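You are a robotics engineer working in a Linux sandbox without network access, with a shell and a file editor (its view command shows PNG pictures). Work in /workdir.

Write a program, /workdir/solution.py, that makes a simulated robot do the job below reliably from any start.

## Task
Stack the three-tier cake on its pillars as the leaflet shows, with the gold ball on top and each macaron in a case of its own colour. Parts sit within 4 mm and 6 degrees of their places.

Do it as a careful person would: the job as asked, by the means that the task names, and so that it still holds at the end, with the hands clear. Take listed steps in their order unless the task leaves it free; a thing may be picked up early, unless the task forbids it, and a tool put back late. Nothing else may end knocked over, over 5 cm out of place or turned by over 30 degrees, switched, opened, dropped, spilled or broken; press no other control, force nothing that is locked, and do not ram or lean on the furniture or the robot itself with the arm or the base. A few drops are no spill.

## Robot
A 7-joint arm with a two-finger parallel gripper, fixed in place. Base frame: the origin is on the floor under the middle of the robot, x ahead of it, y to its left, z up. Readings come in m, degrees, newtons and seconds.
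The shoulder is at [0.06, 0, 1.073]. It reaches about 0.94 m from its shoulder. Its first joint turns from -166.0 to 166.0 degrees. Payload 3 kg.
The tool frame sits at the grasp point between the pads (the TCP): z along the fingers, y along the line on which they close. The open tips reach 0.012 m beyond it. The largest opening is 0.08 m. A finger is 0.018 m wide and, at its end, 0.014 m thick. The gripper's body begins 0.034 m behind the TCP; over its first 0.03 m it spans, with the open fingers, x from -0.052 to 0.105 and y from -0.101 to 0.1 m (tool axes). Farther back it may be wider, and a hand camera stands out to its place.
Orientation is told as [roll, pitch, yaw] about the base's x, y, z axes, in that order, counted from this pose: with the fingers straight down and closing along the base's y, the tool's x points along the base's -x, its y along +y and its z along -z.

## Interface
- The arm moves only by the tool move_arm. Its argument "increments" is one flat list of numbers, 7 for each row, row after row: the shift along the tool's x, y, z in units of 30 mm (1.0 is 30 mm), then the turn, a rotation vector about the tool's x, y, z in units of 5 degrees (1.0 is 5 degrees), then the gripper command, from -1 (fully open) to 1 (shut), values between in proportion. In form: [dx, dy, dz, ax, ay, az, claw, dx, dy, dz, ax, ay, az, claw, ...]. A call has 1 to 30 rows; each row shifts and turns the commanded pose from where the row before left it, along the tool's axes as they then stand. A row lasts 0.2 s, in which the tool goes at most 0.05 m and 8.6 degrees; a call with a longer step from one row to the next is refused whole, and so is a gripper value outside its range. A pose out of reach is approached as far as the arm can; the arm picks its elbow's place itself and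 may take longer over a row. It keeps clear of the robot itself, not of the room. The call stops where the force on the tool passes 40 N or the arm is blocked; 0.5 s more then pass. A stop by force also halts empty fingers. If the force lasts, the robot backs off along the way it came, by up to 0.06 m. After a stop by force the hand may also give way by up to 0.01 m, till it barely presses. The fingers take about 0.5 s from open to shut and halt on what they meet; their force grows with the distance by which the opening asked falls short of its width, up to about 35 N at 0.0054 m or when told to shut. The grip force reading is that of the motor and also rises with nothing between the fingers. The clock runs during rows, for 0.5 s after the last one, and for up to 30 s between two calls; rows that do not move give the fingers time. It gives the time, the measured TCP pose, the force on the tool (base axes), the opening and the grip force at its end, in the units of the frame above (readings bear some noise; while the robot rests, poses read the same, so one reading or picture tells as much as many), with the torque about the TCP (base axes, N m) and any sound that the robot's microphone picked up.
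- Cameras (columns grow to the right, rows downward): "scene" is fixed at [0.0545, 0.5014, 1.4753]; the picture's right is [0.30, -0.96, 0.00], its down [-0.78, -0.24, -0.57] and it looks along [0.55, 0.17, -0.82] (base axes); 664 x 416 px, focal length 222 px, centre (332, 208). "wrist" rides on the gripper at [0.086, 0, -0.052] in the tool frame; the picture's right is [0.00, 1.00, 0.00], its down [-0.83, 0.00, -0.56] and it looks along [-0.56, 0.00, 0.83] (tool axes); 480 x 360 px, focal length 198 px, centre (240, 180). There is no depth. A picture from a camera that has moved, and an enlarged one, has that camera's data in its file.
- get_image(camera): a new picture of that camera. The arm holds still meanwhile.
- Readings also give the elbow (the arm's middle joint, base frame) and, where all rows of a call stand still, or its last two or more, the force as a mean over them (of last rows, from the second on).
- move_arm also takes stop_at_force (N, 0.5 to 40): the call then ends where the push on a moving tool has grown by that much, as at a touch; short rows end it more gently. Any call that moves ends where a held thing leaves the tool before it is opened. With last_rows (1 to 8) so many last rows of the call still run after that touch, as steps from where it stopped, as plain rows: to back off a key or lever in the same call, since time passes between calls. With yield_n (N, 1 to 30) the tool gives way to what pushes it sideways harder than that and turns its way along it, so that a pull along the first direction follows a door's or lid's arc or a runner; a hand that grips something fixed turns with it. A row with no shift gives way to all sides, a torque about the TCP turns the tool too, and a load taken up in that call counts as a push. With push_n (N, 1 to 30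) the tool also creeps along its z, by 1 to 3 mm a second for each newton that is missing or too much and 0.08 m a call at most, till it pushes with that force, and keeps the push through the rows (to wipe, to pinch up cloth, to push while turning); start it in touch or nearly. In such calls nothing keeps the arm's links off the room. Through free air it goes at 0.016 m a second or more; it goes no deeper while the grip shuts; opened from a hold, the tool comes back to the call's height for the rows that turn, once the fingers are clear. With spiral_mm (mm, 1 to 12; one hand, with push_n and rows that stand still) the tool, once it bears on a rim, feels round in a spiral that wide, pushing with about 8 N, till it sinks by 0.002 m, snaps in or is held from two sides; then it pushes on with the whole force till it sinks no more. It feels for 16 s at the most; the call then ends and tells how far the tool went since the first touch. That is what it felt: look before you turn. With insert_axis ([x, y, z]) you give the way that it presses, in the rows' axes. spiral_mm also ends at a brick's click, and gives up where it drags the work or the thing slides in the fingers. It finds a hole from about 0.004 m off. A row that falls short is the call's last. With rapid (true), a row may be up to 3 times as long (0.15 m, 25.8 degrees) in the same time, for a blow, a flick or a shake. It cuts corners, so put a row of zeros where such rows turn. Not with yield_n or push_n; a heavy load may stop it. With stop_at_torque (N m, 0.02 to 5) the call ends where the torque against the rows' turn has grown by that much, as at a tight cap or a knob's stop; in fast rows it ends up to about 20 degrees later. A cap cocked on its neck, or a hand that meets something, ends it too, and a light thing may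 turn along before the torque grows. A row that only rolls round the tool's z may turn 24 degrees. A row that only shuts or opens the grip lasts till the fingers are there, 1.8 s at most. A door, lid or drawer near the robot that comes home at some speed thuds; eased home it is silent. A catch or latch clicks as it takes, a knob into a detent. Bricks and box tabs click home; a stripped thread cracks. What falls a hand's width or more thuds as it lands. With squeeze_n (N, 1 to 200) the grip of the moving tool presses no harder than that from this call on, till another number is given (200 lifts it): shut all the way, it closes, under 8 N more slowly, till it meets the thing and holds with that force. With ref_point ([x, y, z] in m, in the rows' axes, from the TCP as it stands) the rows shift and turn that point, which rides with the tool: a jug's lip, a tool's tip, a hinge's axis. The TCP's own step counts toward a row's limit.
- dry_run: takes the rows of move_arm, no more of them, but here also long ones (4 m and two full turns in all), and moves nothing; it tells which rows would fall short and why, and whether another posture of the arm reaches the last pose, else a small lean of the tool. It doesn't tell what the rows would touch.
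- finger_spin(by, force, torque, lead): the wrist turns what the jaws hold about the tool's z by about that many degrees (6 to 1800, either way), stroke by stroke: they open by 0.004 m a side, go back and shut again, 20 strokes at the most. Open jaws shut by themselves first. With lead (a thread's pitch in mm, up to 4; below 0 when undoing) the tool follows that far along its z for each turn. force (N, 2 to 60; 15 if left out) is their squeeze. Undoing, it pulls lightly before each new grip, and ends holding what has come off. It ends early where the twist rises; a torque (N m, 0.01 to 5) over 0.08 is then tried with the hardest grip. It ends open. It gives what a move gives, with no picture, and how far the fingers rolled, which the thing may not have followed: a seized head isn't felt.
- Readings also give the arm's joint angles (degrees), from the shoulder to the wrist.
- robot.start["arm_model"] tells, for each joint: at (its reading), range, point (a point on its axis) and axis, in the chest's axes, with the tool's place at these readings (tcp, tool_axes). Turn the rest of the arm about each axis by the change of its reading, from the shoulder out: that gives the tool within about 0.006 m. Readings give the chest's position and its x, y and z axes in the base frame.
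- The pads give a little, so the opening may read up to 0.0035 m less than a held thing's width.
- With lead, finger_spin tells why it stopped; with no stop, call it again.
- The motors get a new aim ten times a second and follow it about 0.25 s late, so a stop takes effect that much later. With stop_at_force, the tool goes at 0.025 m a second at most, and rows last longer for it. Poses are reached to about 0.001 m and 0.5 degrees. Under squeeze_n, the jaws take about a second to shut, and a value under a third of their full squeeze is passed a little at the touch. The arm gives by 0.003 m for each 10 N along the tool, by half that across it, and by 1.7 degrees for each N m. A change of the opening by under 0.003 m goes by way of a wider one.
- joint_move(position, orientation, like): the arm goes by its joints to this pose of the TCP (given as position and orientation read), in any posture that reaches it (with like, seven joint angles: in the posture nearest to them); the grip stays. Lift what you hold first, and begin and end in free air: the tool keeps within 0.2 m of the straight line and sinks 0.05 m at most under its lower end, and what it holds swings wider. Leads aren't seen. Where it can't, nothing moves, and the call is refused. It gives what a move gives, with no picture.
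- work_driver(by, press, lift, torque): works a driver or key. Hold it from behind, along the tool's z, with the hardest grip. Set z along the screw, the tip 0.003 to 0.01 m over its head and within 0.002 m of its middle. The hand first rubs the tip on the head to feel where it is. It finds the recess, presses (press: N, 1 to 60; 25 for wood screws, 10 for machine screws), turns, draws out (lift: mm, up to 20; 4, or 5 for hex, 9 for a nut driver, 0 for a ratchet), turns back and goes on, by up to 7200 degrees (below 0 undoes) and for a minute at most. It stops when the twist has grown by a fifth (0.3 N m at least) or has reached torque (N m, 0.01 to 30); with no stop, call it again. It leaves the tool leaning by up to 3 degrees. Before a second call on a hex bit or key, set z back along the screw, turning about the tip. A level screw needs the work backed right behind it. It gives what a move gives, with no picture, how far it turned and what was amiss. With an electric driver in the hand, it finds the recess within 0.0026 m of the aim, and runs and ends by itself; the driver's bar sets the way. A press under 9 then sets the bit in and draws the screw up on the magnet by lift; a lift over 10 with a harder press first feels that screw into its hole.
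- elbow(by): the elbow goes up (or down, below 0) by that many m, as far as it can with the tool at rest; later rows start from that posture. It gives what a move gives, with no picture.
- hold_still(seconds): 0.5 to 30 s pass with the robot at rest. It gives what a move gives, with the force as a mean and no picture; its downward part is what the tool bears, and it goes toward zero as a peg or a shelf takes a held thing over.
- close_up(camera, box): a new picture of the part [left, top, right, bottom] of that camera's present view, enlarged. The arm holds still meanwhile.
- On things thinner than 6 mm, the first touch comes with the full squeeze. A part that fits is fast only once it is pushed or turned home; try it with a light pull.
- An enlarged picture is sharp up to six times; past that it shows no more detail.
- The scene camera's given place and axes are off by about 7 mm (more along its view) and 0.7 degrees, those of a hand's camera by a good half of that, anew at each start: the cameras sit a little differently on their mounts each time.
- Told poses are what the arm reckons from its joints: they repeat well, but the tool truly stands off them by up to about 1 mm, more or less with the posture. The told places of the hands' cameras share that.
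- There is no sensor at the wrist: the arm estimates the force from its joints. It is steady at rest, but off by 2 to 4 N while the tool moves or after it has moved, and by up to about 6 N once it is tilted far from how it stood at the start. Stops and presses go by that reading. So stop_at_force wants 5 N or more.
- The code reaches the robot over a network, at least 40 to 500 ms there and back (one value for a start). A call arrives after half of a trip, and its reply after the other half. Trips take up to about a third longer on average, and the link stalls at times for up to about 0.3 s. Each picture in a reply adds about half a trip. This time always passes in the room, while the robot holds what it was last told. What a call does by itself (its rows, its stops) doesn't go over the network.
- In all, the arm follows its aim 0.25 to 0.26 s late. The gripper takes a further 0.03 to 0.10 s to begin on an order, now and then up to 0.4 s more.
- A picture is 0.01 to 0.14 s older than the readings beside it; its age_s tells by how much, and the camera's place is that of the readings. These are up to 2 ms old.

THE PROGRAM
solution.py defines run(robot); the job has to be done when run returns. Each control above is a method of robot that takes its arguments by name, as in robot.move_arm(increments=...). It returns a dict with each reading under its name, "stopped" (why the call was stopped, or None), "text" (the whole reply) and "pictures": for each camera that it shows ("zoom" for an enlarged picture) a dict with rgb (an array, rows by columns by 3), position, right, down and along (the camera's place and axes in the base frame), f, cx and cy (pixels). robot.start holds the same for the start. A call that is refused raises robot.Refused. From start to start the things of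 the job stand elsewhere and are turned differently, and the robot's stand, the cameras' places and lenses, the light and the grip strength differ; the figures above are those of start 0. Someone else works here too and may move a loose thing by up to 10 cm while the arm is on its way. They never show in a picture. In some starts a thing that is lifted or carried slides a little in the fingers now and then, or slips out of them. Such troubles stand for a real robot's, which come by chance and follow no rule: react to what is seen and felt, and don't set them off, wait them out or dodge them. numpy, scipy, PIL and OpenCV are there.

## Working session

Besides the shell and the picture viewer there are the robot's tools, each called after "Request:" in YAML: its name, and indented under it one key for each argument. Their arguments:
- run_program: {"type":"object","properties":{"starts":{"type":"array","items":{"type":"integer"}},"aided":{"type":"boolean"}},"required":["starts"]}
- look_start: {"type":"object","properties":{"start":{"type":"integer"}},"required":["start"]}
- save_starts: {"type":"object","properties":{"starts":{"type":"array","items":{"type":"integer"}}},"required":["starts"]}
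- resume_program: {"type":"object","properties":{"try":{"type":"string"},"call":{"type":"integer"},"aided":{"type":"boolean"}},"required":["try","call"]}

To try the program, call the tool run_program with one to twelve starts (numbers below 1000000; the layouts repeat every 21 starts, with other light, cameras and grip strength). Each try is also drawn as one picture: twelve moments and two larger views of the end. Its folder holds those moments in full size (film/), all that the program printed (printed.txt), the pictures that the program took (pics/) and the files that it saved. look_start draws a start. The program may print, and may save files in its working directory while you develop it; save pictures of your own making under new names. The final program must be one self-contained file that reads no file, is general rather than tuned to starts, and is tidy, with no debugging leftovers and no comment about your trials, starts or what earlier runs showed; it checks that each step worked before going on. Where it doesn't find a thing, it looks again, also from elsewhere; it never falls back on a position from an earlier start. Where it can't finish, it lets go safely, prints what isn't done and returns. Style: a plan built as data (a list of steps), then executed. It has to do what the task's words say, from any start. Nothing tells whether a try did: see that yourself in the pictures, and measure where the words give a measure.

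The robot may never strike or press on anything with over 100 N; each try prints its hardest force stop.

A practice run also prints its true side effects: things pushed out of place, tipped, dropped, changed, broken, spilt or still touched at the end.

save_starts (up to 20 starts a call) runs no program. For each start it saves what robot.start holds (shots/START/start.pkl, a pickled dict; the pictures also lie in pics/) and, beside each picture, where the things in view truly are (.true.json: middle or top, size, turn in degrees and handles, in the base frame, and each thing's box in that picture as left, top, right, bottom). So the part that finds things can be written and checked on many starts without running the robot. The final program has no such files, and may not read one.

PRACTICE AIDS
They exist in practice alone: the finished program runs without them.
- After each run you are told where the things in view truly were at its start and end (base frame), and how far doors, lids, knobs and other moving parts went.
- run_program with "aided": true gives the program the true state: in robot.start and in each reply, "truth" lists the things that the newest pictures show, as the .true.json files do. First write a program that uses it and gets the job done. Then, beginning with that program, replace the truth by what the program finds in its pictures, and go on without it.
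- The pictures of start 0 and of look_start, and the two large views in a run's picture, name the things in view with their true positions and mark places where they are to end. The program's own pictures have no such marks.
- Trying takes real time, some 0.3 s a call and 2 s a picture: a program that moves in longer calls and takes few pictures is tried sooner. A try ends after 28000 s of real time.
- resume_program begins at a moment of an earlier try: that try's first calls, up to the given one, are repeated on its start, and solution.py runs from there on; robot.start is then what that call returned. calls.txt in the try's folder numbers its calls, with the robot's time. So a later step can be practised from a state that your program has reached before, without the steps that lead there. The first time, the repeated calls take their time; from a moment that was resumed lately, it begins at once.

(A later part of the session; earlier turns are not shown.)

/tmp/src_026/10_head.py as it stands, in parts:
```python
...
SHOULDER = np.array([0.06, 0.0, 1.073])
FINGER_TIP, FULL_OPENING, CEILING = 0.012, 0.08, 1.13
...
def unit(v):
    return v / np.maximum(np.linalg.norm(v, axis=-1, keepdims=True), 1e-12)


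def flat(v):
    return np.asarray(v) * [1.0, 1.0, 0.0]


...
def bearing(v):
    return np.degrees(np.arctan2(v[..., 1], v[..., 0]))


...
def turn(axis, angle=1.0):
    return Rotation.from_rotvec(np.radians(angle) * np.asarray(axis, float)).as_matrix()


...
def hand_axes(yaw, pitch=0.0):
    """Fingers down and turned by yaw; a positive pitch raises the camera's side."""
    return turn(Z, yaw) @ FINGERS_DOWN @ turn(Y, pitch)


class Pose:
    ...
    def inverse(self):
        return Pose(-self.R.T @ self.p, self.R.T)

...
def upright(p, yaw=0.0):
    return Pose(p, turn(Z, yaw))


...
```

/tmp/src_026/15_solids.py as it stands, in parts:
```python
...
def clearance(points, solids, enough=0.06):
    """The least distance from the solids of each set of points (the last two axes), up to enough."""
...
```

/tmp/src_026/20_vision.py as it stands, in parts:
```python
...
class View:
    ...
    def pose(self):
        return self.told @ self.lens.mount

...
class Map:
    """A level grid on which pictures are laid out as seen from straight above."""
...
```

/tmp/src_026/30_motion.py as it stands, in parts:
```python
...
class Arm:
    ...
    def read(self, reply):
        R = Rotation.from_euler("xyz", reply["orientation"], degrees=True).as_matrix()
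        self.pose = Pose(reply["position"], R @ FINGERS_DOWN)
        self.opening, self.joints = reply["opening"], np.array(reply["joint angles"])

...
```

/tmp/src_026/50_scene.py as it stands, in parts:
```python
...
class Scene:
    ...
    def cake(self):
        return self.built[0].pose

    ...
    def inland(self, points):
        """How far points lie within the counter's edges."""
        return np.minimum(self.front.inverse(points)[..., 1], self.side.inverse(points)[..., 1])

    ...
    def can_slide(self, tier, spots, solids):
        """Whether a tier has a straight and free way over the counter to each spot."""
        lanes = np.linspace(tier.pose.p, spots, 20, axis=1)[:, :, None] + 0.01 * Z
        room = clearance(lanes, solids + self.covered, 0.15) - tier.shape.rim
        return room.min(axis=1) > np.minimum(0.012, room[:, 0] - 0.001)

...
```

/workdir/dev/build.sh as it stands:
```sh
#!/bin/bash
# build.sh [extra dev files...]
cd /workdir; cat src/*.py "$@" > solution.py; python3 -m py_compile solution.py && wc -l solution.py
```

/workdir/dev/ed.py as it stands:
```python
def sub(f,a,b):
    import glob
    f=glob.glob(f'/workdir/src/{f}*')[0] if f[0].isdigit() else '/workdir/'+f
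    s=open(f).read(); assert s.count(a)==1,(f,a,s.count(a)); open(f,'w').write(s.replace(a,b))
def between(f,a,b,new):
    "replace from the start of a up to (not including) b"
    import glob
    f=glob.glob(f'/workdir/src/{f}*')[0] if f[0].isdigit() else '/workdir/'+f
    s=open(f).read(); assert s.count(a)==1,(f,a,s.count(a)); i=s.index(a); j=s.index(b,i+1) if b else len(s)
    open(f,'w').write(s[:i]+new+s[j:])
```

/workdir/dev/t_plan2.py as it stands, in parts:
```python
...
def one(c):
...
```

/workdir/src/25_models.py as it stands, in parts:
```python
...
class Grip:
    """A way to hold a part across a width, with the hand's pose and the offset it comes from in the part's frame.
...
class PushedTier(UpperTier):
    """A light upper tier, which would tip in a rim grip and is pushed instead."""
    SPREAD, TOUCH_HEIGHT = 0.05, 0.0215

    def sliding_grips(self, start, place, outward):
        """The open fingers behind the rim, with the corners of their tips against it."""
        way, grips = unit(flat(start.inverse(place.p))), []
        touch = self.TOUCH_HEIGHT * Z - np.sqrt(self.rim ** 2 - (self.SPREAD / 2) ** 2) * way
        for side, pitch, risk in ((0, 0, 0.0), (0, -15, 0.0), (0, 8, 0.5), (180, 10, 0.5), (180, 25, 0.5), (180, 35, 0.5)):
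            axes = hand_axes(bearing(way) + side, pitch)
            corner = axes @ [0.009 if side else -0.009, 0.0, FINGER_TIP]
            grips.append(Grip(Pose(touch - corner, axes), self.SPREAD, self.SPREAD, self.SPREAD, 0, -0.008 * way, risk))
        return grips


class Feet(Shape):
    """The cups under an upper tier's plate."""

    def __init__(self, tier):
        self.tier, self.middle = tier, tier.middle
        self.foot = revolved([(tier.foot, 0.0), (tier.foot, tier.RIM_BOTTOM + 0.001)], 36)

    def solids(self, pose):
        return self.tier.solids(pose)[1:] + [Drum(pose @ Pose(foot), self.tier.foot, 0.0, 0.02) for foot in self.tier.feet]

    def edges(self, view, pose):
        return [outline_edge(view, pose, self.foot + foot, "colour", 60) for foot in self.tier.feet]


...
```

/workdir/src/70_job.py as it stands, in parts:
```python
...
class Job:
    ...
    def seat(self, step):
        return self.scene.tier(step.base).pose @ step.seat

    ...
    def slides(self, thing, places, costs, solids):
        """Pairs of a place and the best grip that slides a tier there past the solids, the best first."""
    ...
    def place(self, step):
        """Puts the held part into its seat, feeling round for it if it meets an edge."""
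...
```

```bash
cd /workdir; export OMP_NUM_THREADS=1; cat > dev/t_plan3.py <<'EOF'
exec(open('/workdir/dev/t_plan2.py').read().split("if __name__")[0])
_sa=Job.slide_aside
def sa(self,thing,lane,margin,seat):
    scene, solids = self.scene, self.scene.solids(thing); F=scene.front.inverse
    spots = Map(thing.pose.p, 0.25, 0.015).points.reshape(-1, 3)
    room = clearance(spots[:, None] + 0.02 * Z, solids + lane, 0.2) - thing.shape.rim
    fit = (room > margin) & (scene.inland(spots) > 0.038) & scene.can_slide(thing, spots, solids)
    costs = (4 * np.linalg.norm(spots - thing.pose.p, axis=1) + 4 * np.linalg.norm(spots - seat.p, axis=1)
                 - 30 * np.minimum(room, 0.04) - 20 * np.minimum(scene.inland(spots), 0.07))
    plans = self.slides(thing, [upright(spot, thing.pose.yaw) for spot in spots[fit]], costs[fit], solids)
    print('  aside',thing.shape.name,'lane end',F(lane[33].centre)[:2]*1e3 if lane else None,margin,'fit',fit.sum(),'plans',len(plans),[F(p.p)[:2]*1e3 for p,g in plans[:5]])
    return _sa(self,thing,lane,margin,seat)
Job.slide_aside=sa
_cw=Job.clear_way
def cw(self,thing,view,seat):
    F=self.scene.front.inverse
    print('cake',F(self.scene.cake.p)[:2]*1e3,'side',F(self.scene.side.p)[:2]*1e3,[(t.shape.name,F(t.middle)[:2]*1e3) for t in self.scene.loose+self.scene.racked[:1]],'shoulder',F(SHOULDER)[:2]*1e3, 'leaflet', [F(f.corners)[:,:2].min(axis=0)*1e3 for f in self.scene.fixtures])
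    return _cw(self,thing,view,seat)
Job.clear_way=cw
print(one(int(sys.argv[1])))
EOF
(python3 dev/t_plan3.py 6 > /tmp/a6; python3 dev/t_plan3.py 37 > /tmp/a37) & python3 dev/t_plan3.py 16 > /tmp/a16; wait; for f in /tmp/a6 /tmp/a16 /tmp/a37; do head -12 $f | cut -c1-330; tail -1 $f; done
```

```text
cake [ -9. 199.] side [-503.    0.] [('gold ball', array([305., 153.])), ('middle tier', array([-359.,  247.])), ('top tier', array([-372.,   95.])), ('rack', array([284., 401.]))] shoulder [  15. -348.] leaflet [array([-405.,  380.])]
  aside top tier lane end [-419.   46.] 0.022 fit 16 plans 0 []
  aside top tier lane end [-404.   46.] 0.022 fit 12 plans 0 []
  aside top tier lane end [-389.   46.] 0.022 fit 9 plans 0 []
  aside top tier lane end [-374.   47.] 0.022 fit 5 plans 0 []
  aside top tier lane end [-359.   47.] 0.022 fit 2 plans 0 []
  aside top tier lane end [-344.   46.] 0.022 fit 1 plans 0 []
  aside top tier lane end [-329.   46.] 0.022 fit 0 plans 0 []
  aside top tier lane end [-314.   46.] 0.022 fit 0 plans 0 []
  aside top tier lane end [-299.   46.] 0.022 fit 0 plans 0 []
  aside top tier lane end [-284.   46.] 0.022 fit 0 plans 0 []
  aside top tier lane end [-269.   46.] 0.022 fit 0 plans 0 []
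BAD 6 L4 mid [-359.  247.] top [-372.   95.] TROUBLE it has no free way to  TROUBLE it has no free way to  [34s]
cake [ 20. 199.] side [-473.    0.] [('gold ball', array([237., 235.])), ('top tier', array([-237.,   70.])), ('middle tier', array([-280.,  215.])), ('rack', array([330., 304.]))] shoulder [ 245. -299.] leaflet [array([-260.,  406.])]
  aside top tier lane end [-340.   46.] 0.022 fit 1 plans 0 []
  aside top tier lane end [-355.   46.] 0.022 fit 2 plans 0 []
  aside top tier lane end [-325.   46.] 0.022 fit 0 plans 0 []
  aside top tier lane end [-385.   46.] 0.022 fit 4 plans 0 []
  aside top tier lane end [-310.   46.] 0.022 fit 0 plans 0 []
  aside top tier lane end [-295.   46.] 0.022 fit 0 plans 0 []
  aside top tier lane end [-280.   47.] 0.022 fit 0 plans 0 []
  aside top tier lane end [-370.   46.] 0.022 fit 3 plans 0 []
  aside top tier lane end [-265.   47.] 0.022 fit 0 plans 0 []
  aside top tier lane end [-250.   47.] 0.022 fit 0 plans 0 []
  aside top tier lane end [-235.   47.] 0.022 fit 0 plans 0 []
BAD 16 L2 mid [-280.  215.] top [-237.   70.] TROUBLE it has no free way to  TROUBLE it has no free way to  [17s]
cake [  4. 199.] side [-489.    0.] [('middle tier', array([-330.,  241.])), ('top tier', array([-286.,   93.])), ('rack', array([292., 300.]))] shoulder [ 127. -299.] leaflet [array([-229.,  417.])]
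  aside top tier lane end [-345.   47.] 0.022 fit 2 plans 0 []
  aside top tier lane end [-330.   46.] 0.022 fit 0 plans 0 []
  aside top tier lane end [-360.   47.] 0.022 fit 4 plans 0 []
  aside top tier lane end [-315.   46.] 0.022 fit 0 plans 0 []
  aside top tier lane end [-375.   47.] 0.022 fit 6 plans 0 []
  aside top tier lane end [-300.   47.] 0.022 fit 0 plans 0 []
  aside top tier lane end [-390.   47.] 0.022 fit 8 plans 0 []
  aside top tier lane end [-285.   46.] 0.022 fit 0 plans 0 []
  aside top tier lane end [-405.   47.] 0.022 fit 10 plans 0 []
  aside top tier lane end [-270.   47.] 0.022 fit 0 plans 0 []
  aside top tier lane end [-255.   47.] 0.022 fit 3 plans 0 []
BAD 37 L0 mid [-330.  241.] top [-286.   93.] TROUBLE it has no free way to  TROUBLE it has no free way to  [26s]
```

```bash
cd /workdir; export OMP_NUM_THREADS=1; python3 - <<'EOF'
exec(open('/workdir/dev/ed.py').read())
between('25','        """The open fingers behind the rim, with the corners of their tips against it."""','class Feet',
'''        """The open fingers behind the rim, with the corners of their tips against it; a roll lifts one end of the hand."""
        way, grips = unit(flat(start.inverse(place.p))), []
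        touch = self.TOUCH_HEIGHT * Z - np.sqrt(self.rim ** 2 - (self.SPREAD / 2) ** 2) * way
        for (side, pitch, risk), roll in itertools.product(self.STANCES, (0, -9, 9)):
            axes = turn(way, roll) @ hand_axes(bearing(way) + side, pitch)
            corner = axes @ [0.009 if side else -0.009, 0.0, FINGER_TIP]
            grips.append(Grip(Pose(touch - corner, axes), self.SPREAD, self.SPREAD, self.SPREAD, 0, -0.008 * way, risk + abs(roll) / 6))
        return grips


''')
sub('25','    SPREAD, TOUCH_HEIGHT = 0.05, 0.0215\n','    SPREAD, TOUCH_HEIGHT = 0.05, 0.0215\n    STANCES = ((0, 0, 0.0), (0, -15, 0.0), (0, 8, 0.5), (180, 10, 0.5), (180, 25, 0.5), (180, 35, 0.5))\n')
EOF
time python3 dev/t_plan2.py 6 16 27 37 41
```

```text
ok  16 L2 mid [-280.  215.] top [-237.   70.] top>[-162.   46.] mid>[-340.   46.] in35 | top>[-252.   27.] in30 | [11s]
ok  6 L4 mid [-359.  247.] top [-372.   95.] top>[-234.   49.] mid>[-419.   46.] in25 | top>[-400.   27.] in15 | [12s]
ok  27 L2 mid [-251.  227.] top [-237.   70.] top>[-162.   46.] mid>[-326.   47.] in40 | top>[-147.   27.] in35 | [8s]
ok  37 L0 mid [-330.  241.] top [-286.   93.] top>[-180.   58.] mid>[-345.   47.] in40 | top>[-390.   27.] in35 | [12s]
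ok  41 L7 mid [-354.  236.] top [-290.   97.] top>[-216.   94.] mid>[-384.   47.] in30 | top>[-186.   27.] in20 | [8s]
real	0m28.270s
user	0m51.136s
sys	0m0.392s
```

```bash
cd /workdir; export OMP_NUM_THREADS=1; dev/build.sh dev/trailer.py; cp -r src /tmp/src_027; (nohup python3 dev/t_plan2.py $(seq 0 131) > /tmp/plan2.out 2>&1 &)
```

```text
2379 solution.py
```

Request:
run_program:
  starts: [10,11,12,13,14,15,16,17,18,19]

```text
start 10: the program ran to its end; ended at 1459 s after 830 calls; force stops 0; side effects: none; picture: runs/027_start10/film.png
truly, at the start (base frame, m): middle tier middle [0.233, 0.712, 0.774], turned -46.0 degrees; top tier middle [0.114, 0.55, 0.77], turned -132.0 degrees; long pillar middle [0.718, 0.448, 0.801], turned 107.0 degrees; long pillar middle [0.731, 0.404, 0.801], turned 107.0 degrees; long pillar middle [0.745, 0.36, 0.801], turned 107.0 degrees; long pillar middle [0.758, 0.316, 0.801], turned 107.0 degrees; short pillar middle [0.666, 0.432, 0.792], turned 107.0 degrees; short pillar middle [0.68, 0.388, 0.792], turned 107.0 degrees; short pillar middle [0.693, 0.344, 0.792], turned 107.0 degrees; short pillar middle [0.707, 0.3, 0.792], turned 107.0 degrees; chocolate ball middle [0.841, 0.205, 0.751], turned 61.0 degrees; teal macaron middle [0.447, 0.148, 0.752], turned 142.0 degrees; yellow macaron middle [0.676, 0.021, 0.752], turned -132.0 degrees; pink macaron middle [0.743, 0.124, 0.752], turned -58.0 degrees; teal macaron middle [0.575, 0.281, 0.756], turned -143.0 degrees; yellow macaron middle [0.611, 0.133, 0.757], turned 30.0 degrees
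truly, at the end (base frame, m): middle tier middle [0.396, 0.439, 0.88], turned 45.0 degrees; top tier middle [0.396, 0.439, 0.972], turned 135.0 degrees; chocolate ball middle [0.397, 0.438, 0.998], turned 111.0 degrees; teal macaron middle [0.314, 0.521, 0.764], turned -113.0 degrees; yellow macaron middle [0.509, 0.469, 0.764], turned -175.0 degrees; pink macaron middle [0.425, 0.552, 0.764], turned -88.0 degrees; teal macaron middle [0.478, 0.357, 0.764], turned -67.0 degrees; yellow macaron middle [0.283, 0.408, 0.764], turned 150.0 degrees; pink macaron middle [0.366, 0.325, 0.764], turned -56.0 degrees; macaron slate middle [0.561, 0.191, 0.742], turned -43.0 degrees
yellow macaron into case 5: it is no longer where it was
middle tier onto the long pillars: it slipped from the fingers
The cake is stacked.

start 11: the program ran to its end; ended at 1061 s after 737 calls; force stops 0; side effects: none; picture: runs/027_start11/film.png
truly, at the start (base frame, m): middle tier middle [0.28, 0.61, 0.774], turned -49.0 degrees; top tier middle [0.1, 0.541, 0.77], turned 143.0 degrees; long pillar middle [0.729, 0.354, 0.801], turned 117.0 degrees; long pillar middle [0.75, 0.313, 0.801], turned 117.0 degrees; long pillar middle [0.771, 0.272, 0.801], turned 117.0 degrees; long pillar middle [0.792, 0.231, 0.801], turned 117.0 degrees; short pillar middle [0.681, 0.329, 0.792], turned 117.0 degrees; short pillar middle [0.702, 0.288, 0.792], turned 117.0 degrees; short pillar middle [0.723, 0.248, 0.792], turned 117.0 degrees; short pillar middle [0.744, 0.207, 0.792], turned 117.0 degrees; chocolate ball middle [0.611, 0.07, 0.756], turned 86.0 degrees; teal macaron middle [0.585, 0.15, 0.757], turned -8.0 degrees; yellow macaron middle [0.434, 0.121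, 0.755], turned -31.0 degrees; pink macaron middle [0.73, 0.007, 0.752], turned -61.0 degrees; teal macaron middle [0.503, 0.009, 0.752], turned 144.0 degrees; yellow macaron middle [0.693, 0.133, 0.752], turned 96.0 degrees
truly, at the end (base frame, m): middle tier middle [0.396, 0.368, 0.88], turned -135.0 degrees; top tier middle [0.395, 0.369, 0.972], turned 45.0 degrees; long pillar middle [0.35, 0.368, 0.807], turned 105.0 degrees; long pillar middle [0.396, 0.321, 0.807], turned 76.0 degrees; chocolate ball middle [0.395, 0.368, 0.998], turned -77.0 degrees; teal macaron middle [0.48, 0.285, 0.764], turned -84.0 degrees; yellow macaron middle [0.283, 0.338, 0.764], turned 104.0 degrees; pink macaron middle [0.426, 0.481, 0.764], turned -75.0 degrees; teal macaron middle [0.314, 0.452, 0.764], turned -81.0 degrees; yellow macaron middle [0.509, 0.397, 0.764], turned 22.0 degrees; pink macaron middle [0.365, 0.255, 0.764], turned -14.0 degrees; macaron slate middle [0.559, 0.112, 0.742], turned -43.0 degrees
teal macaron into case 4: it is no longer where it was
The cake is stacked.

start 12: the program ran to its end; ended at 1551 s after 881 calls; force stops 0; side effects: none; picture: runs/027_start12/film.png
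truly, at the start (base frame, m): middle tier middle [0.301, 0.608, 0.774], turned -61.0 degrees; top tier middle [0.192, 0.44, 0.77], turned -15.0 degrees; long pillar middle [0.767, 0.301, 0.801], turned 145.0 degrees; long pillar middle [0.805, 0.275, 0.801], turned 145.0 degrees; long pillar middle [0.842, 0.248, 0.801], turned 145.0 degrees; long pillar middle [0.88, 0.222, 0.801], turned 145.0 degrees; short pillar middle [0.736, 0.257, 0.792], turned 145.0 degrees; short pillar middle [0.773, 0.231, 0.792], turned 145.0 degrees; short pillar middle [0.811, 0.204, 0.792], turned 145.0 degrees; short pillar middle [0.849, 0.178, 0.792], turned 145.0 degrees; chocolate ball middle [0.694, -0.098, 0.751], turned -9.0 degrees; teal macaron middle [0.504, 0.047, 0.756], turned -133.0 degrees; yellow macaron middle [0.562, 0.007, 0.757], turned 168.0 degrees; pink macaron middle [0.624, -0.033, 0.757], turned 12.0 degrees; teal macaron middle [0.831, 0.036, 0.752], turned 81.0 degrees; yellow macaron middle [0.563, 0.088, 0.757], turned -175.0 degrees
truly, at the end (base frame, m): middle tier middle [0.466, 0.297, 0.88], turned -135.0 degrees; top tier middle [0.466, 0.298, 0.972], turned 135.0 degrees; long pillar middle [0.466, 0.25, 0.807], turned 44.0 degrees; long pillar middle [0.42, 0.297, 0.807], turned 119.0 degrees; short pillar middle [0.466, 0.264, 0.912], turned -124.0 degrees; short pillar middle [0.433, 0.298, 0.912], turned 150.0 degrees; chocolate ball middle [0.466, 0.298, 0.998], turned -68.0 degrees; teal macaron middle [0.384, 0.38, 0.764], turned 2.0 degrees; yellow macaron middle [0.579, 0.328, 0.764], turned -176.0 degrees; pink macaron middle [0.497, 0.411, 0.764], turned 42.0 degrees; teal macaron middle [0.549, 0.216, 0.764], turned 123.0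 degrees; yellow macaron middle [0.354, 0.267, 0.764], turned -56.0 degrees; pink macaron middle [0.436, 0.184, 0.764], turned -34.0 degrees; macaron slate middle [0.635, 0.04, 0.742], turned -33.0 degrees; bottom tier middle [0.467, 0.297, 0.776], turned -45.0 degrees
teal macaron into case 6: it is no longer where it was
middle tier onto the long pillars: there is no clear way to the next pose
middle tier onto the long pillars: there is no clear way to the next pose
The cake is stacked.

start 13: the program ran to its end; ended at 1941 s after 1009 calls; force stops 0; side effects: tc top on the floor; picture: runs/027_start13/film.png
truly, at the start (base frame, m): middle tier middle [0.131, 0.709, 0.774], turned 144.0 degrees; top tier middle [0.012, 0.563, 0.77], turned -148.0 degrees; long pillar middle [0.536, 0.363, 0.801], turned 134.0 degrees; long pillar middle [0.568, 0.33, 0.801], turned 134.0 degrees; long pillar middle [0.6, 0.297, 0.801], turned 134.0 degrees; long pillar middle [0.632, 0.264, 0.801], turned 134.0 degrees; short pillar middle [0.497, 0.326, 0.792], turned 134.0 degrees; short pillar middle [0.529, 0.293, 0.792], turned 134.0 degrees; short pillar middle [0.561, 0.26, 0.792], turned 134.0 degrees; short pillar middle [0.593, 0.226, 0.792], turned 134.0 degrees; chocolate ball middle [0.609, 0.375, 0.751], turned -123.0 degrees; teal macaron middle [0.708, 0.106, 0.752], turned 31.0 degrees; yellow macaron middle [0.507, -0.003, 0.752], turned 169.0 degrees; pink macaron middle [0.623, 0.095, 0.752], turned -158.0 degrees; teal macaron middle [0.568, 0.045, 0.752], turned -154.0 degrees; yellow macaron middle [0.758, 0.388, 0.752], turned -113.0 degrees
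truly, at the end (base frame, m): middle tier middle [0.326, 0.438, 0.88], turned -135.0 degrees; top tier middle [0.038, 0.499, 0.03], turned -154.0 degrees; long pillar middle [0.326, 0.485, 0.807], turned 165.0 degrees; long pillar middle [0.279, 0.438, 0.807], turned 164.0 degrees; long pillar middle [0.372, 0.438, 0.807], turned 165.0 degrees; short pillar middle [0.325, 0.471, 0.912], turned 164.0 degrees; short pillar middle [0.292, 0.438, 0.912], turned -149.0 degrees; short pillar middle [0.359, 0.438, 0.912], turned 132.0 degrees; short pillar middle [0.325, 0.403, 0.912], turned 91.0 degrees; chocolate ball middle [0.609, 0.375, 0.751], turned -123.0 degrees; teal macaron middle [0.243, 0.521, 0.764], turned 167.0 degrees; yellow macaron middle [0.211, 0.408, 0.764], turned -27.0 degrees; pink macaron middle [0.356, 0.552, 0.764], turned -143.0 degrees; teal macaron middle [0.408, 0.356, 0.764], turned -38.0 degrees; yellow macaron middle [0.437, 0.468, 0.764], turned 76.0 degrees; pink macaron middle [0.296, 0.326, 0.764], turned -75.0 degrees
teal macaron into case 1: it slipped from the fingers
teal macaron into case 1: it slipped from the fingers
teal macaron into case 4: it slipped from the fingers
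top tier onto the short pillars: it slipped from the fingers
top tier onto the short pillars: no top tier is in sight
top tier onto the short pillars: no top tier is in sight
top tier onto the short pillars: no top tier is in sight
Not done: top tier onto the short pillars; gold ball into the top tier

start 14: the program ran to its end; ended at 1271 s after 808 calls; force stops 0; side effects: none; picture: runs/027_start14/film.png
truly, at the start (base frame, m): middle tier middle [0.233, 0.664, 0.774], turned 120.0 degrees; top tier middle [0.144, 0.479, 0.77], turned 67.0 degrees; long pillar middle [0.681, 0.236, 0.801], turned 137.0 degrees; long pillar middle [0.715, 0.205, 0.801], turned 137.0 degrees; long pillar middle [0.748, 0.173, 0.801], turned 137.0 degrees; long pillar middle [0.782, 0.142, 0.801], turned 137.0 degrees; short pillar middle [0.644, 0.197, 0.792], turned 137.0 degrees; short pillar middle [0.678, 0.165, 0.792], turned 137.0 degrees; short pillar middle [0.711, 0.134, 0.792], turned 137.0 degrees; short pillar middle [0.745, 0.103, 0.792], turned 137.0 degrees; chocolate ball middle [0.812, 0.253, 0.751], turned -37.0 degrees; teal macaron middle [0.86, 0.305, 0.752], turned -153.0 degrees; yellow macaron middle [0.504, 0.015, 0.752], turned 53.0 degrees; pink macaron middle [0.488, 0.121, 0.756], turned 169.0 degrees; teal macaron middle [0.715, -0.078, 0.752], turned 0.0 degrees; yellow macaron middle [0.75, 0.285, 0.752], turned -40.0 degrees
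truly, at the end (base frame, m): middle tier middle [0.432, 0.332, 0.88], turned 45.0 degrees; top tier middle [0.432, 0.332, 0.972], turned -44.0 degrees; long pillar middle [0.431, 0.286, 0.807], turned 102.0 degrees; long pillar middle [0.385, 0.333, 0.807], turned -167.0 degrees; short pillar middle [0.466, 0.332, 0.912], turned 163.0 degrees; short pillar middle [0.433, 0.298, 0.912], turned 86.0 degrees; chocolate ball middle [0.432, 0.333, 0.998], turned -38.0 degrees; teal macaron middle [0.515, 0.25, 0.764], turned 12.0 degrees; yellow macaron middle [0.545, 0.363, 0.764], turned 69.0 degrees; pink macaron middle [0.462, 0.446, 0.764], turned -104.0 degrees; teal macaron middle [0.348, 0.416, 0.764], turned 16.0 degrees; yellow macaron middle [0.318, 0.301, 0.764], turned 34.0 degrees; pink macaron middle [0.401, 0.219, 0.764], turned -3.0 degrees; macaron slate middle [0.6, 0.074, 0.742], turned -45.0 degrees
top tier onto the short pillars: it slipped from the fingers
The cake is stacked.

start 15: the program ran to its end; ended at 1334 s after 905 calls; force stops 0; side effects: none; picture: runs/027_start15/film.png
truly, at the start (base frame, m): middle tier middle [0.202, 0.69, 0.774], turned 64.0 degrees; top tier middle [0.025, 0.558, 0.77], turned 94.0 degrees; long pillar middle [0.573, 0.342, 0.801], turned 134.0 degrees; long pillar middle [0.605, 0.309, 0.801], turned 134.0 degrees; long pillar middle [0.637, 0.276, 0.801], turned 134.0 degrees; long pillar middle [0.669, 0.243, 0.801], turned 134.0 degrees; short pillar middle [0.534, 0.305, 0.792], turned 134.0 degrees; short pillar middle [0.566, 0.272, 0.792], turned 134.0 degrees; short pillar middle [0.598, 0.238, 0.792], turned 134.0 degrees; short pillar middle [0.63, 0.205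, 0.792], turned 134.0 degrees; chocolate ball middle [0.618, 0.096, 0.753], turned 179.0 degrees; teal macaron middle [0.766, 0.091, 0.752], turned -93.0 degrees; yellow macaron middle [0.436, 0.076, 0.752], turned 132.0 degrees; pink macaron middle [0.734, 0.287, 0.752], turned -112.0 degrees; teal macaron middle [0.494, 0.112, 0.757], turned 144.0 degrees; yellow macaron middle [0.637, 0.388, 0.752], turned 17.0 degrees
truly, at the end (base frame, m): middle tier middle [0.361, 0.403, 0.88], turned -45.0 degrees; top tier middle [0.361, 0.402, 0.972], turned -135.0 degrees; long pillar middle [0.361, 0.356, 0.807], turned 93.0 degrees; chocolate ball middle [0.36, 0.402, 0.998], turned -48.0 degrees; teal macaron middle [0.444, 0.32, 0.764], turned 57.0 degrees; yellow macaron middle [0.247, 0.374, 0.764], turned -80.0 degrees; pink macaron middle [0.391, 0.517, 0.764], turned 142.0 degrees; yellow macaron middle [0.473, 0.432, 0.764], turned 33.0 degrees; pink macaron middle [0.331, 0.29, 0.764], turned -171.0 degrees; macaron slate middle [0.521, 0.138, 0.742], turned -45.0 degrees
teal macaron into case 1: it slipped from the fingers
top tier onto the short pillars: there is no clear way to the next pose
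top tier onto the short pillars: there is no clear way to the next pose
top tier onto the short pillars: there is no clear way to the next pose
gold ball into the top tier: the fingers met something on the way
The cake is stacked.

start 16: the program ran to its end; ended at 1130 s after 724 calls; force stops 0; side effects: none; picture: runs/027_start16/film.png
truly, at the start (base frame, m): middle tier middle [0.277, 0.648, 0.774], turned 137.0 degrees; top tier middle [0.192, 0.465, 0.77], turned -97.0 degrees; long pillar middle [0.67, 0.277, 0.801], turned 138.0 degrees; long pillar middle [0.704, 0.246, 0.801], turned 138.0 degrees; long pillar middle [0.739, 0.216, 0.801], turned 138.0 degrees; long pillar middle [0.773, 0.185, 0.801], turned 138.0 degrees; short pillar middle [0.634, 0.236, 0.792], turned 138.0 degrees; short pillar middle [0.668, 0.206, 0.792], turned 138.0 degrees; short pillar middle [0.703, 0.175, 0.792], turned 138.0 degrees; short pillar middle [0.737, 0.145, 0.792], turned 138.0 degrees; chocolate ball middle [0.718, -0.054, 0.751], turned -95.0 degrees; teal macaron middle [0.661, 0.412, 0.752], turned 125.0 degrees; yellow macaron middle [0.598, 0.179, 0.754], turned -102.0 degrees; pink macaron middle [0.818, 0.002, 0.752], turned -28.0 degrees; teal macaron middle [0.508, 0.005, 0.752], turned -144.0 degrees; yellow macaron middle [0.636, 0.064, 0.757], turned -54.0 degrees
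truly, at the end (base frame, m): middle tier middle [0.432, 0.332, 0.88], turned 45.0 degrees; top tier middle [0.432, 0.333, 0.972], turned 45.0 degrees; long pillar middle [0.431, 0.286, 0.807], turned 178.0 degrees; long pillar middle [0.385, 0.333, 0.807], turned 134.0 degrees; short pillar middle [0.466, 0.332, 0.912], turned 156.0 degrees; short pillar middle [0.431, 0.298, 0.912], turned 92.0 degrees; short pillar middle [0.397, 0.332, 0.912], turned -135.0 degrees; chocolate ball middle [0.431, 0.333, 0.998], turned -56.0 degrees; teal macaron middle [0.515, 0.251, 0.764], turned 145.0 degrees; yellow macaron middle [0.544, 0.363, 0.764], turned 13.0 degrees; pink macaron middle [0.402, 0.22, 0.764], turned 90.0 degrees; teal macaron middle [0.349, 0.416, 0.764], turned -35.0 degrees; yellow macaron middle [0.318, 0.302, 0.764], turned 96.0 degrees; pink macaron middle [0.462, 0.446, 0.764], turned -134.0 degrees; macaron slate middle [0.59, 0.067, 0.742], turned -45.0 degrees
The cake is stacked.

start 17: the program ran to its end; ended at 2237 s after 1006 calls; force stops 0; side effects: none; picture: runs/027_start17/film.png
truly, at the start (base frame, m): middle tier middle [0.205, 0.655, 0.774], turned 133.0 degrees; top tier middle [0.014, 0.584, 0.77], turned 115.0 degrees; long pillar middle [0.599, 0.375, 0.801], turned 134.0 degrees; long pillar middle [0.63, 0.342, 0.801], turned 134.0 degrees; long pillar middle [0.662, 0.308, 0.801], turned 134.0 degrees; long pillar middle [0.694, 0.275, 0.801], turned 134.0 degrees; short pillar middle [0.56, 0.337, 0.792], turned 134.0 degrees; short pillar middle [0.591, 0.304, 0.792], turned 134.0 degrees; short pillar middle [0.623, 0.271, 0.792], turned 134.0 degrees; short pillar middle [0.655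, 0.238, 0.792], turned 134.0 degrees; chocolate ball middle [0.762, 0.244, 0.751], turned -52.0 degrees; teal macaron middle [0.536, 0.163, 0.757], turned 123.0 degrees; yellow macaron middle [0.695, 0.083, 0.752], turned -72.0 degrees; pink macaron middle [0.654, -0.001, 0.752], turned 140.0 degrees; teal macaron middle [0.702, 0.465, 0.752], turned 98.0 degrees; yellow macaron middle [0.581, -0.026, 0.752], turned 126.0 degrees
truly, at the end (base frame, m): middle tier middle [0.205, 0.655, 0.774], turned 133.0 degrees; top tier middle [0.014, 0.584, 0.77], turned 115.0 degrees; long pillar middle [0.599, 0.375, 0.801], turned 134.0 degrees; long pillar middle [0.63, 0.342, 0.801], turned 134.0 degrees; long pillar middle [0.662, 0.308, 0.801], turned 134.0 degrees; long pillar middle [0.694, 0.275, 0.801], turned 134.0 degrees; short pillar middle [0.591, 0.304, 0.792], turned 134.0 degrees; short pillar middle [0.623, 0.271, 0.792], turned 134.0 degrees; short pillar middle [0.655, 0.238, 0.792], turned 134.0 degrees; teal macaron middle [0.293, 0.494, 0.764], turned -121.0 degrees; yellow macaron middle [0.485, 0.428, 0.764], turned -151.0 degrees; pink macaron middle [0.334, 0.296, 0.764], turned 117.0 degrees; yellow macaron middle [0.256, 0.383, 0.764], turned -118.0 degrees; bottom tier middle [0.371, 0.406, 0.776], turned -49.0 degrees; cake leaflet middle [0.522, 0.678, 0.873], turned -46.0 degrees; pillar block middle [0.643, 0.29, 0.755], turned -46.0 degrees
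pink macaron into case 3: it slipped from the fingers
pink macaron into case 3: the fingers didn't close on it
pink macaron into case 3: it is no longer where it was
pink macaron into case 3: the bottom tier isn't clear where it was
pink macaron into case 6: no pink macaron is in sight
pink macaron into case 6: no pink macaron is in sight
 ~^^^^^^^^^^^^^
  File "solution.py", line 1662, in travel
    found = next(self.ways(goals), None) or (self.unbend() and next(self.ways(goals), None))
            ~~~~^^^^^^^^^^^^^^^^^^^^^^^^
  File "solution.py", line 1657, in ways
    if postures.bent and np.isfinite(postures.strain).all() == easy and self.arm.can_follow(path):
                                                                        ~~~~~~~~~~~~~~~~~~~^^^^^^
  File "solution.py", line 1033, in can_follow
    return "would fall short" not in self.robot.dry_run(increments=self.rows([path[k] for k in picks]))
                                     ~~~~~~~~~~~~~~~~~~^^^^^^^^^^^^^^^^^^^^^^^^^^^^^^^^^^^^^^^^^^^^^^^^
  File "solution.py", line 2310, in g
    if _S['n']>1300 or len(_REC['truth'])>300: raise RuntimeError('dev cap')
                                               ^^^^^^^^^^^^^^^^^^^^^^^^^^^^^
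RuntimeError: dev cap

start 18: the program ran to its end; ended at 1222 s after 827 calls; force stops 0; side effects: none; picture: runs/027_start18/film.png
truly, at the start (base frame, m): middle tier middle [0.175, 0.724, 0.774], turned 143.0 degrees; top tier middle [0.04, 0.61, 0.77], turned -127.0 degrees; long pillar middle [0.6, 0.379, 0.801], turned 137.0 degrees; long pillar middle [0.634, 0.348, 0.801], turned 137.0 degrees; long pillar middle [0.668, 0.317, 0.801], turned 137.0 degrees; long pillar middle [0.702, 0.286, 0.801], turned 137.0 degrees; short pillar middle [0.564, 0.339, 0.792], turned 137.0 degrees; short pillar middle [0.598, 0.308, 0.792], turned 137.0 degrees; short pillar middle [0.631, 0.277, 0.792], turned 137.0 degrees; short pillar middle [0.665, 0.246, 0.792], turned 137.0 degrees; chocolate ball middle [0.699, 0.518, 0.751], turned 174.0 degrees; teal macaron middle [0.778, 0.174, 0.752], turned 35.0 degrees; yellow macaron middle [0.322, 0.238, 0.752], turned -157.0 degrees; pink macaron middle [0.502, 0.107, 0.754], turned -166.0 degrees; teal macaron middle [0.537, 0.234, 0.757], turned 112.0 degrees; yellow macaron middle [0.419, 0.266, 0.756], turned 117.0 degrees
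truly, at the end (base frame, m): middle tier middle [0.361, 0.474, 0.88], turned -135.0 degrees; top tier middle [0.362, 0.473, 0.972], turned 135.0 degrees; chocolate ball middle [0.091, 0.593, 0.762], turned 93.0 degrees; teal macaron middle [0.445, 0.391, 0.764], turned -176.0 degrees; yellow macaron middle [0.247, 0.443, 0.764], turned -22.0 degrees; pink macaron middle [0.33, 0.361, 0.764], turned 27.0 degrees; teal macaron middle [0.278, 0.557, 0.764], turned -144.0 degrees; yellow macaron middle [0.474, 0.504, 0.764], turned 162.0 degrees; pink macaron middle [0.39, 0.587, 0.764], turned -177.0 degrees; macaron slate middle [0.52, 0.209, 0.742], turned -45.0 degrees
gold ball into the top tier: it is no longer where it was
gold ball into the top tier: it is no longer where it was
gold ball into the top tier: it is no longer where it was
gold ball into the top tier: it is no longer where it was
gold ball into the top tier: it is no longer where it was
gold ball into the top tier: it is no longer where it was
gold ball into the top tier: it is no longer where it was
gold ball into the top tier: it is no longer where it was
Not done: gold ball into the top tier

start 19: the program ran to its end; ended at 479 s after 273 calls; force stops 0; side effects: none; picture: runs/027_start19/film.png
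truly, at the start (base frame, m): middle tier middle [0.308, 0.644, 0.774], turned -129.0 degrees; top tier middle [0.185, 0.503, 0.77], turned 34.0 degrees; long pillar middle [0.693, 0.335, 0.801], turned 135.0 degrees; long pillar middle [0.725, 0.302, 0.801], turned 135.0 degrees; long pillar middle [0.757, 0.269, 0.801], turned 135.0 degrees; long pillar middle [0.79, 0.236, 0.801], turned 135.0 degrees; short pillar middle [0.654, 0.297, 0.792], turned 135.0 degrees; short pillar middle [0.687, 0.264, 0.792], turned 135.0 degrees; short pillar middle [0.719, 0.231, 0.792], turned 135.0 degrees; short pillar middle [0.751, 0.198, 0.792], turned 135.0 degrees; chocolate ball middle [0.586, 0.283, 0.751], turned 169.0 degrees; teal macaron middle [0.64, 0.198, 0.755], turned -97.0 degrees; yellow macaron middle [0.455, 0.155, 0.754], turned -97.0 degrees; pink macaron middle [0.682, -0.036, 0.752], turned -130.0 degrees; teal macaron middle [0.544, 0.102, 0.757], turned -174.0 degrees; yellow macaron middle [0.739, 0.052, 0.752], turned 67.0 degrees
truly, at the end (base frame, m): middle tier middle [0.308, 0.644, 0.774], turned -129.0 degrees; top tier middle [0.185, 0.503, 0.77], turned 34.0 degrees; long pillar middle [0.693, 0.335, 0.801], turned 135.0 degrees; long pillar middle [0.725, 0.302, 0.801], turned 135.0 degrees; long pillar middle [0.757, 0.269, 0.801], turned 135.0 degrees; long pillar middle [0.79, 0.236, 0.801], turned 135.0 degrees; short pillar middle [0.654, 0.297, 0.792], turned 135.0 degrees; short pillar middle [0.687, 0.264, 0.792], turned 135.0 degrees; short pillar middle [0.719, 0.231, 0.792], turned 135.0 degrees; short pillar middle [0.751, 0.198, 0.792], turned 135.0 degrees; chocolate ball middle [0.586, 0.283, 0.751], turned 169.0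 degrees; teal macaron middle [0.514, 0.321, 0.764], turned -11.0 degrees; yellow macaron middle [0.318, 0.373, 0.764], turned 37.0 degrees; pink macaron middle [0.401, 0.291, 0.764], turned 111.0 degrees; teal macaron middle [0.349, 0.486, 0.764], turned -54.0 degrees; yellow macaron middle [0.545, 0.434, 0.764], turned -84.0 degrees
pink macaron into case 6: the fingers have no room round it
pink macaron into case 6: the fingers have no room round it
pink macaron into case 6: the fingers have no room round it
pink macaron into case 6: the fingers have no room round it
pink macaron into case 6: the fingers have no room round it
pink macaron into case 6: the fingers have no room round it
pink macaron into case 6: the fingers have no room round it
pink macaron into case 6: the fingers have no room round it
Not done: pink macaron into case 6; long pillar 1 into the bottom tier; long pillar 2 into the bottom tier; long pillar 3 into the bottom tier; long pillar 4 into the bottom tier; middle tier onto the long pillars; short pillar 1 into the middle tier; short pillar 2 into the middle tier; short pillar 3 into the middle tier; short pillar 4 into the middle tier; top tier onto the short pillars; gold ball into the top tier
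```

```bash
cd /workdir; grep -c '^ok' /tmp/plan2.out; grep BAD /tmp/plan2.out | cut -c1-200; echo; echo 13; grep -n -A22 '== top tier onto the short pillars 0' runs/027_start13/log.txt | cut -c1-230; echo 14;  grep -n -A40 '== top tier onto the short pillars 0' runs/027_start14/log.txt | cut -c1-230 | grep -v '^--' | head -32; echo 10; grep -n -A28 '== middle tier onto the long pillars 0' runs/027_start10/log.txt | cut -c1-230
```

```text
132

13
200:[712 p180] == top tier onto the short pillars 0
201-[717 p182] remeasure top tier True [0.99, 0.99] no truth (0.1)
202-[724 p184] find_feet [0.84, 0.85] no truth (1.3)
203-[724 p184] choose_grips 0  (0.0)
204-[724 p184] slides_to_edge 20 from [-168.3   40.1    0. ] yaw -19 to [-153.3   27.     0. ] yaw -19 grip 139 (2.8)
205-[728 p185] remeasure top tier True [0.96, 0.9] no truth (0.2)
206-[733 p186] reach_for 0.73 (0.3)
207-[737 p186] slide top tier to [-153.3   27.     0. ] [ 87.1 491.7 771.2] r 0.49 q [  87.   -3.   40. -184.] lean 15 real q [  82.5   22.7    4.8  126.    -5.1   46.3 -183. ] (0.3)
208-[741 p188] remeasure top tier True [0.96, 0.96] no truth (0.1)
209-[747 p190] find_feet [0.8, 0.83] no truth (1.2)
210-[747 p190] choose_grips 4 [ 39.  404.6 763.5] r 0.41 q [124. -81.  90. -92.] lean 90 (0.0)
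211-[748 p190]    dry: would fall short: row 14, 15, 16, 17, 18 (row 14: the arm would meet the robot's body; short by 0.016 m and 9.0 degrees; no clear posture reaches the last pose from here; it does with the tool turned 
212-[749 p190]    dry: would fall short: row 17, 18, 19, 20, 21, 22, 23, 24, 25, 26 (row 17: the arm would meet the robot's body; short by 0.003 m and 2.0 degrees; no clear posture reaches the last pose from here; it does w
213-[750 p190]    dry: would fall short: row 19, 20, 21, 22, 23, 24, 25, 26, 27, 28, 29, 30 (row 19: the arm would meet the robot's body; short by 0.006 m and 6.0 degrees; no clear posture reaches the last pose from here; i
214-[751 p190]    dry: would fall short: row 14, 15, 16, 17 (row 14: the arm would meet the robot's body; short by 0.016 m and 9.0 degrees; no clear posture reaches the last pose from here; it does with the tool turned by [
215-[752 p190]    dry: would fall short: row 16, 17, 18, 19, 20, 21, 22 (row 16: the arm would meet the robot's body; short by 0.016 m and 12.0 degrees; no clear posture reaches the last pose from here; it does with the too
216-[753 p190]    dry: would fall short: row 20, 21, 22, 23, 24, 25, 26, 27, 28, 29, 30 (row 20: the arm would meet the robot's body; short by 0.009 m and 8.0 degrees; no clear posture reaches the last pose from here; it do
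217-[757 p191] remeasure top tier True [0.87, 0.9] no truth (0.2)
218-[762 p192] reach_for 0.9 (4.6)
219-[764 p192] grasp [ 34.4 418.6 763.8] r 0.42 q [122. -68.  93. -99.] lean 90 real q [125.8, 49.2, -4.2, 121.7, -65.8, 90.6, -99.4] open 13.9 (4.6)
220-[769 p193] measure_held [0.95, 0.94] open 13.9 g26.5 in hand [ 0.4  7.  57.5] axis [ 0.1 89.5] no truth (0.4)
221-[771 p193]    stopped: stopped in row 8: the held thing left the tool; the commanded pose is now the measured one [-0.2, -1.7, -2.7]
222-[771 p193]     ['heard: thud, thud']
14
167:[600 p151] == top tier onto the short pillars 0
168-[605 p153] remeasure top tier True [0.98, 0.98] no truth (0.1)
169-[611 p155] find_feet [0.9, 0.95] no truth (1.2)
170-[611 p155] choose_grips 0  (0.0)
171-[611 p155] slides_to_edge 13 from [-211.6  107.3    0. ] yaw 19 to [-421.6   27.     0. ] yaw 19 grip 21 (2.1)
172-[617 p156] remeasure top tier True [0.98, 1.0] no truth (0.1)
173-[622 p157] reach_for 0.96 (0.4)
174-[627 p157] slide top tier to [-421.6   27.     0. ] [ 63.  491.7 771.7] r 0.49 q [91. 36. 16. 81.] lean 10 real q [ 86.2  16.6   3.1 141.   24.3  19.9  90.6] (0.4)
175-[631 p159] remeasure top tier True [0.98, 0.98] no truth (0.1)
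176-[634 p159] swing False [  33.   67.   60.   88.  -16.   85. -122.] -> [  33.   67.   60.   88.  -16.   85. -122.] z 0.85
177-[639 p161] find_feet [0.88, 0.92] no truth (1.1)
178-[639 p161] choose_grips 6 [-37.  481.7 763.1] r 0.49 q [126. -94.  89. -97.] lean 90 (0.0)
179-[643 p162] remeasure top tier True [0.9, 0.85] no truth (0.2)
180-[648 p163] reach_for 0.93 (0.4)
181-[650 p163] grasp [-37.8 481.2 763.9] r 0.49 q [127. -94.  89. -97.] lean 89 real q [117.8, 48.2, 7.8, 125.1, -98.0, 94.2, -97.8] open 13.7 (0.4)
182-[652 p163] TROUBLE Slipped it slipped from the fingers 
183-[656 p163] == top tier onto the short pillars 1
184-[669 p168] remeasure top tier True [1.0, 1.0] no truth (0.1)
185-[676 p170] find_feet [0.86, 0.88] no truth (1.2)
186-[676 p170] choose_grips 0  (0.0)
187-[676 p170] slides_to_edge 16 from [-428.2  100.3    0. ] yaw 11 to [-383.2   27.     0. ] yaw 11 grip 122 (1.7)
188-[680 p171] remeasure top tier True [0.95, 0.91] no truth (0.3)
189-[685 p172] reach_for 0.79 (0.4)
190-[689 p172] slide top tier to [-383.2   27.     0. ] [ 46.6 550.  773.4] r 0.55 q [  91.    0.   24. -165.] lean 0 real q [  94.7   24.4   -3.3  125.7    2.7   29.8 -167.2] (0.4)
191-[693 p174] remeasure top tier True [1.0, 1.0] no truth (0.1)
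192-[699 p176] find_feet [0.92, 0.87] no truth (1.0)
193-[699 p176] choose_grips 6 [ -9.5 454.8 762.6] r 0.46 q [126. -95.  90. -93.] lean 90 (0.0)
194-[700 p176]    dry: would fall short: row 13, 14, 15, 16, 17 (row 13: the arm would meet the robot's body; short by 0.011 m and 10.0 degrees; no clear posture reaches the last pose from here; it does with the tool turned
195-[701 p176]    dry: would fall short: row 15, 16, 17, 18, 19, 20 (row 15: the arm would meet the robot's body; short by 0.006 m and 7.0 degrees; no clear posture reaches the last pose from here; it does with the tool tur
196-[702 p176]    dry: would fall short: row 19, 20, 21 (row 19: the arm would meet the robot's body; short by 0.003 m and 0.0 degrees; no clear posture reaches the last pose from here; it does with the tool turned by [-10.
197-[703 p176]    dry: would fall short: row 17, 18, 19, 20, 21 (row 17: the arm would meet the robot's body; short by 0.008 m and 10.0 degrees; no clear posture reaches the last pose from here; it does with the tool turned
198-[704 p176]    dry: would fall short: row 13, 14, 15, 16, 17 (row 13: the arm would meet the robot's body; short by 0.011 m and 10.0 degrees; no clear posture reaches the last pose from here; it does with the tool turned
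10
115:[404 p103] == middle tier onto the long pillars 0
116-[408 p105] remeasure middle tier True [0.92, 0.92] no truth (0.2)
117-[408 p105] choose_grips 0  (0.0)
118-[408 p105] slides_to_edge 0 from [-334.7  277.4    0. ] yaw -1 to None (0.0)
119-[408 p105] slides_to_edge 42 from [-334.7  277.4    0. ] yaw -1 to [-409.7   46.5    0. ] yaw 14 grip -125 (1.8)
120-[412 p107] remeasure top tier True [0.99, 0.99] no truth (0.1)
121-[412 p107] slides_to_edge 20 from [-228.    77.5    0. ] yaw 0 to [-213.   27.    0.] yaw 0 grip 107 (2.7)
122-[416 p108] remeasure top tier True [1.0, 1.0] no truth (0.1)
123-[421 p109] reach_for 1.0 (0.3)
124-[425 p109] slide top tier to [-219.9   64.9    0. ] [128.7 532.4 771.9] r 0.54 q [ 84. -12.  34. -32.] lean 10 real q [ 97.8  25.8 -13.2 122.6  -0.5  40.1 -39.9] (0.3)
125-[429 p111] remeasure top tier True [1.0, 1.0] no truth (0.1)
126-[433 p113] remeasure middle tier True [0.9, 0.9] no truth (0.2)
127-[433 p113] choose_grips 0  (0.0)
128-[433 p113] slides_to_edge 9 from [-334.   277.8    0. ] yaw -1 to [-409.    46.5    0. ] yaw 14 grip -125 (0.5)
129-[437 p114] remeasure middle tier True [0.88, 0.88] no truth (0.4)
130-[442 p115] reach_for 0.88 (0.5)
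131-[444 p115] grasp [152.7 698.  770.9] r 0.70 q [  85.  -31.   40. -171.] lean 20 real q [82.8, 50.4, 2.7, 89.4, -33.8, 40.2, -169.1] open 7.5 (0.5)
132-[446 p116] measure_held [0.81, 0.81] open 5.3 g12.6 in hand [-1.  79.2 24.5] axis [-0.7 17.5] no truth (0.2)
133-[448 p117] measure_held [0.9, 0.89] open 5.1 g12.1 in hand [-0.4 79.6 23. ] axis [-1.1 15.9] no truth (0.2)
134-[453 p117] slide middle tier to [-409.    46.5    0. ] [-57.  566.2 770.9] r 0.58 q [ 104.  -43.   30. -153.] lean 20 real q [  95.9   24.2    9.1  121.4  -40.1   37.8 -158.9] (1.0)
135-[457 p119] remeasure middle tier True [0.94, 0.94] no truth (0.2)
136-[457 p119] choose_grips 2 [-46.4 565.4 763.2] r 0.58 q [ 122.  -88.   90. -109.] lean 90 (0.0)
137-[461 p120] remeasure middle tier True [0.87, 0.79] no truth (0.3)
138-[466 p121] reach_for 0.89 (0.4)
139-[468 p121] grasp [-47.2 565.2 763.5] r 0.58 q [ 122.  -88.   91. -109.] lean 90 real q [123.8, 56.0, -2.1, 104.7, -87.2, 89.0, -109.5] open 13.8 (0.4)
140-[473 p122] measure_held [0.91, 0.91] open 13.9 g22.8 in hand [ 0.4 11.  77. ] axis [ 0.1 89.6] no truth (0.3)
141-[475 p122]    stopped: stopped in row 9: the held thing left the tool; the commanded pose is now the measured one [-2.5, 1.3, -0.8]
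142-[475 p122] travel TROUBLE Slipped it slipped from the fingers
143-[475 p122] TROUBLE Slipped it slipped from the fingers 
```

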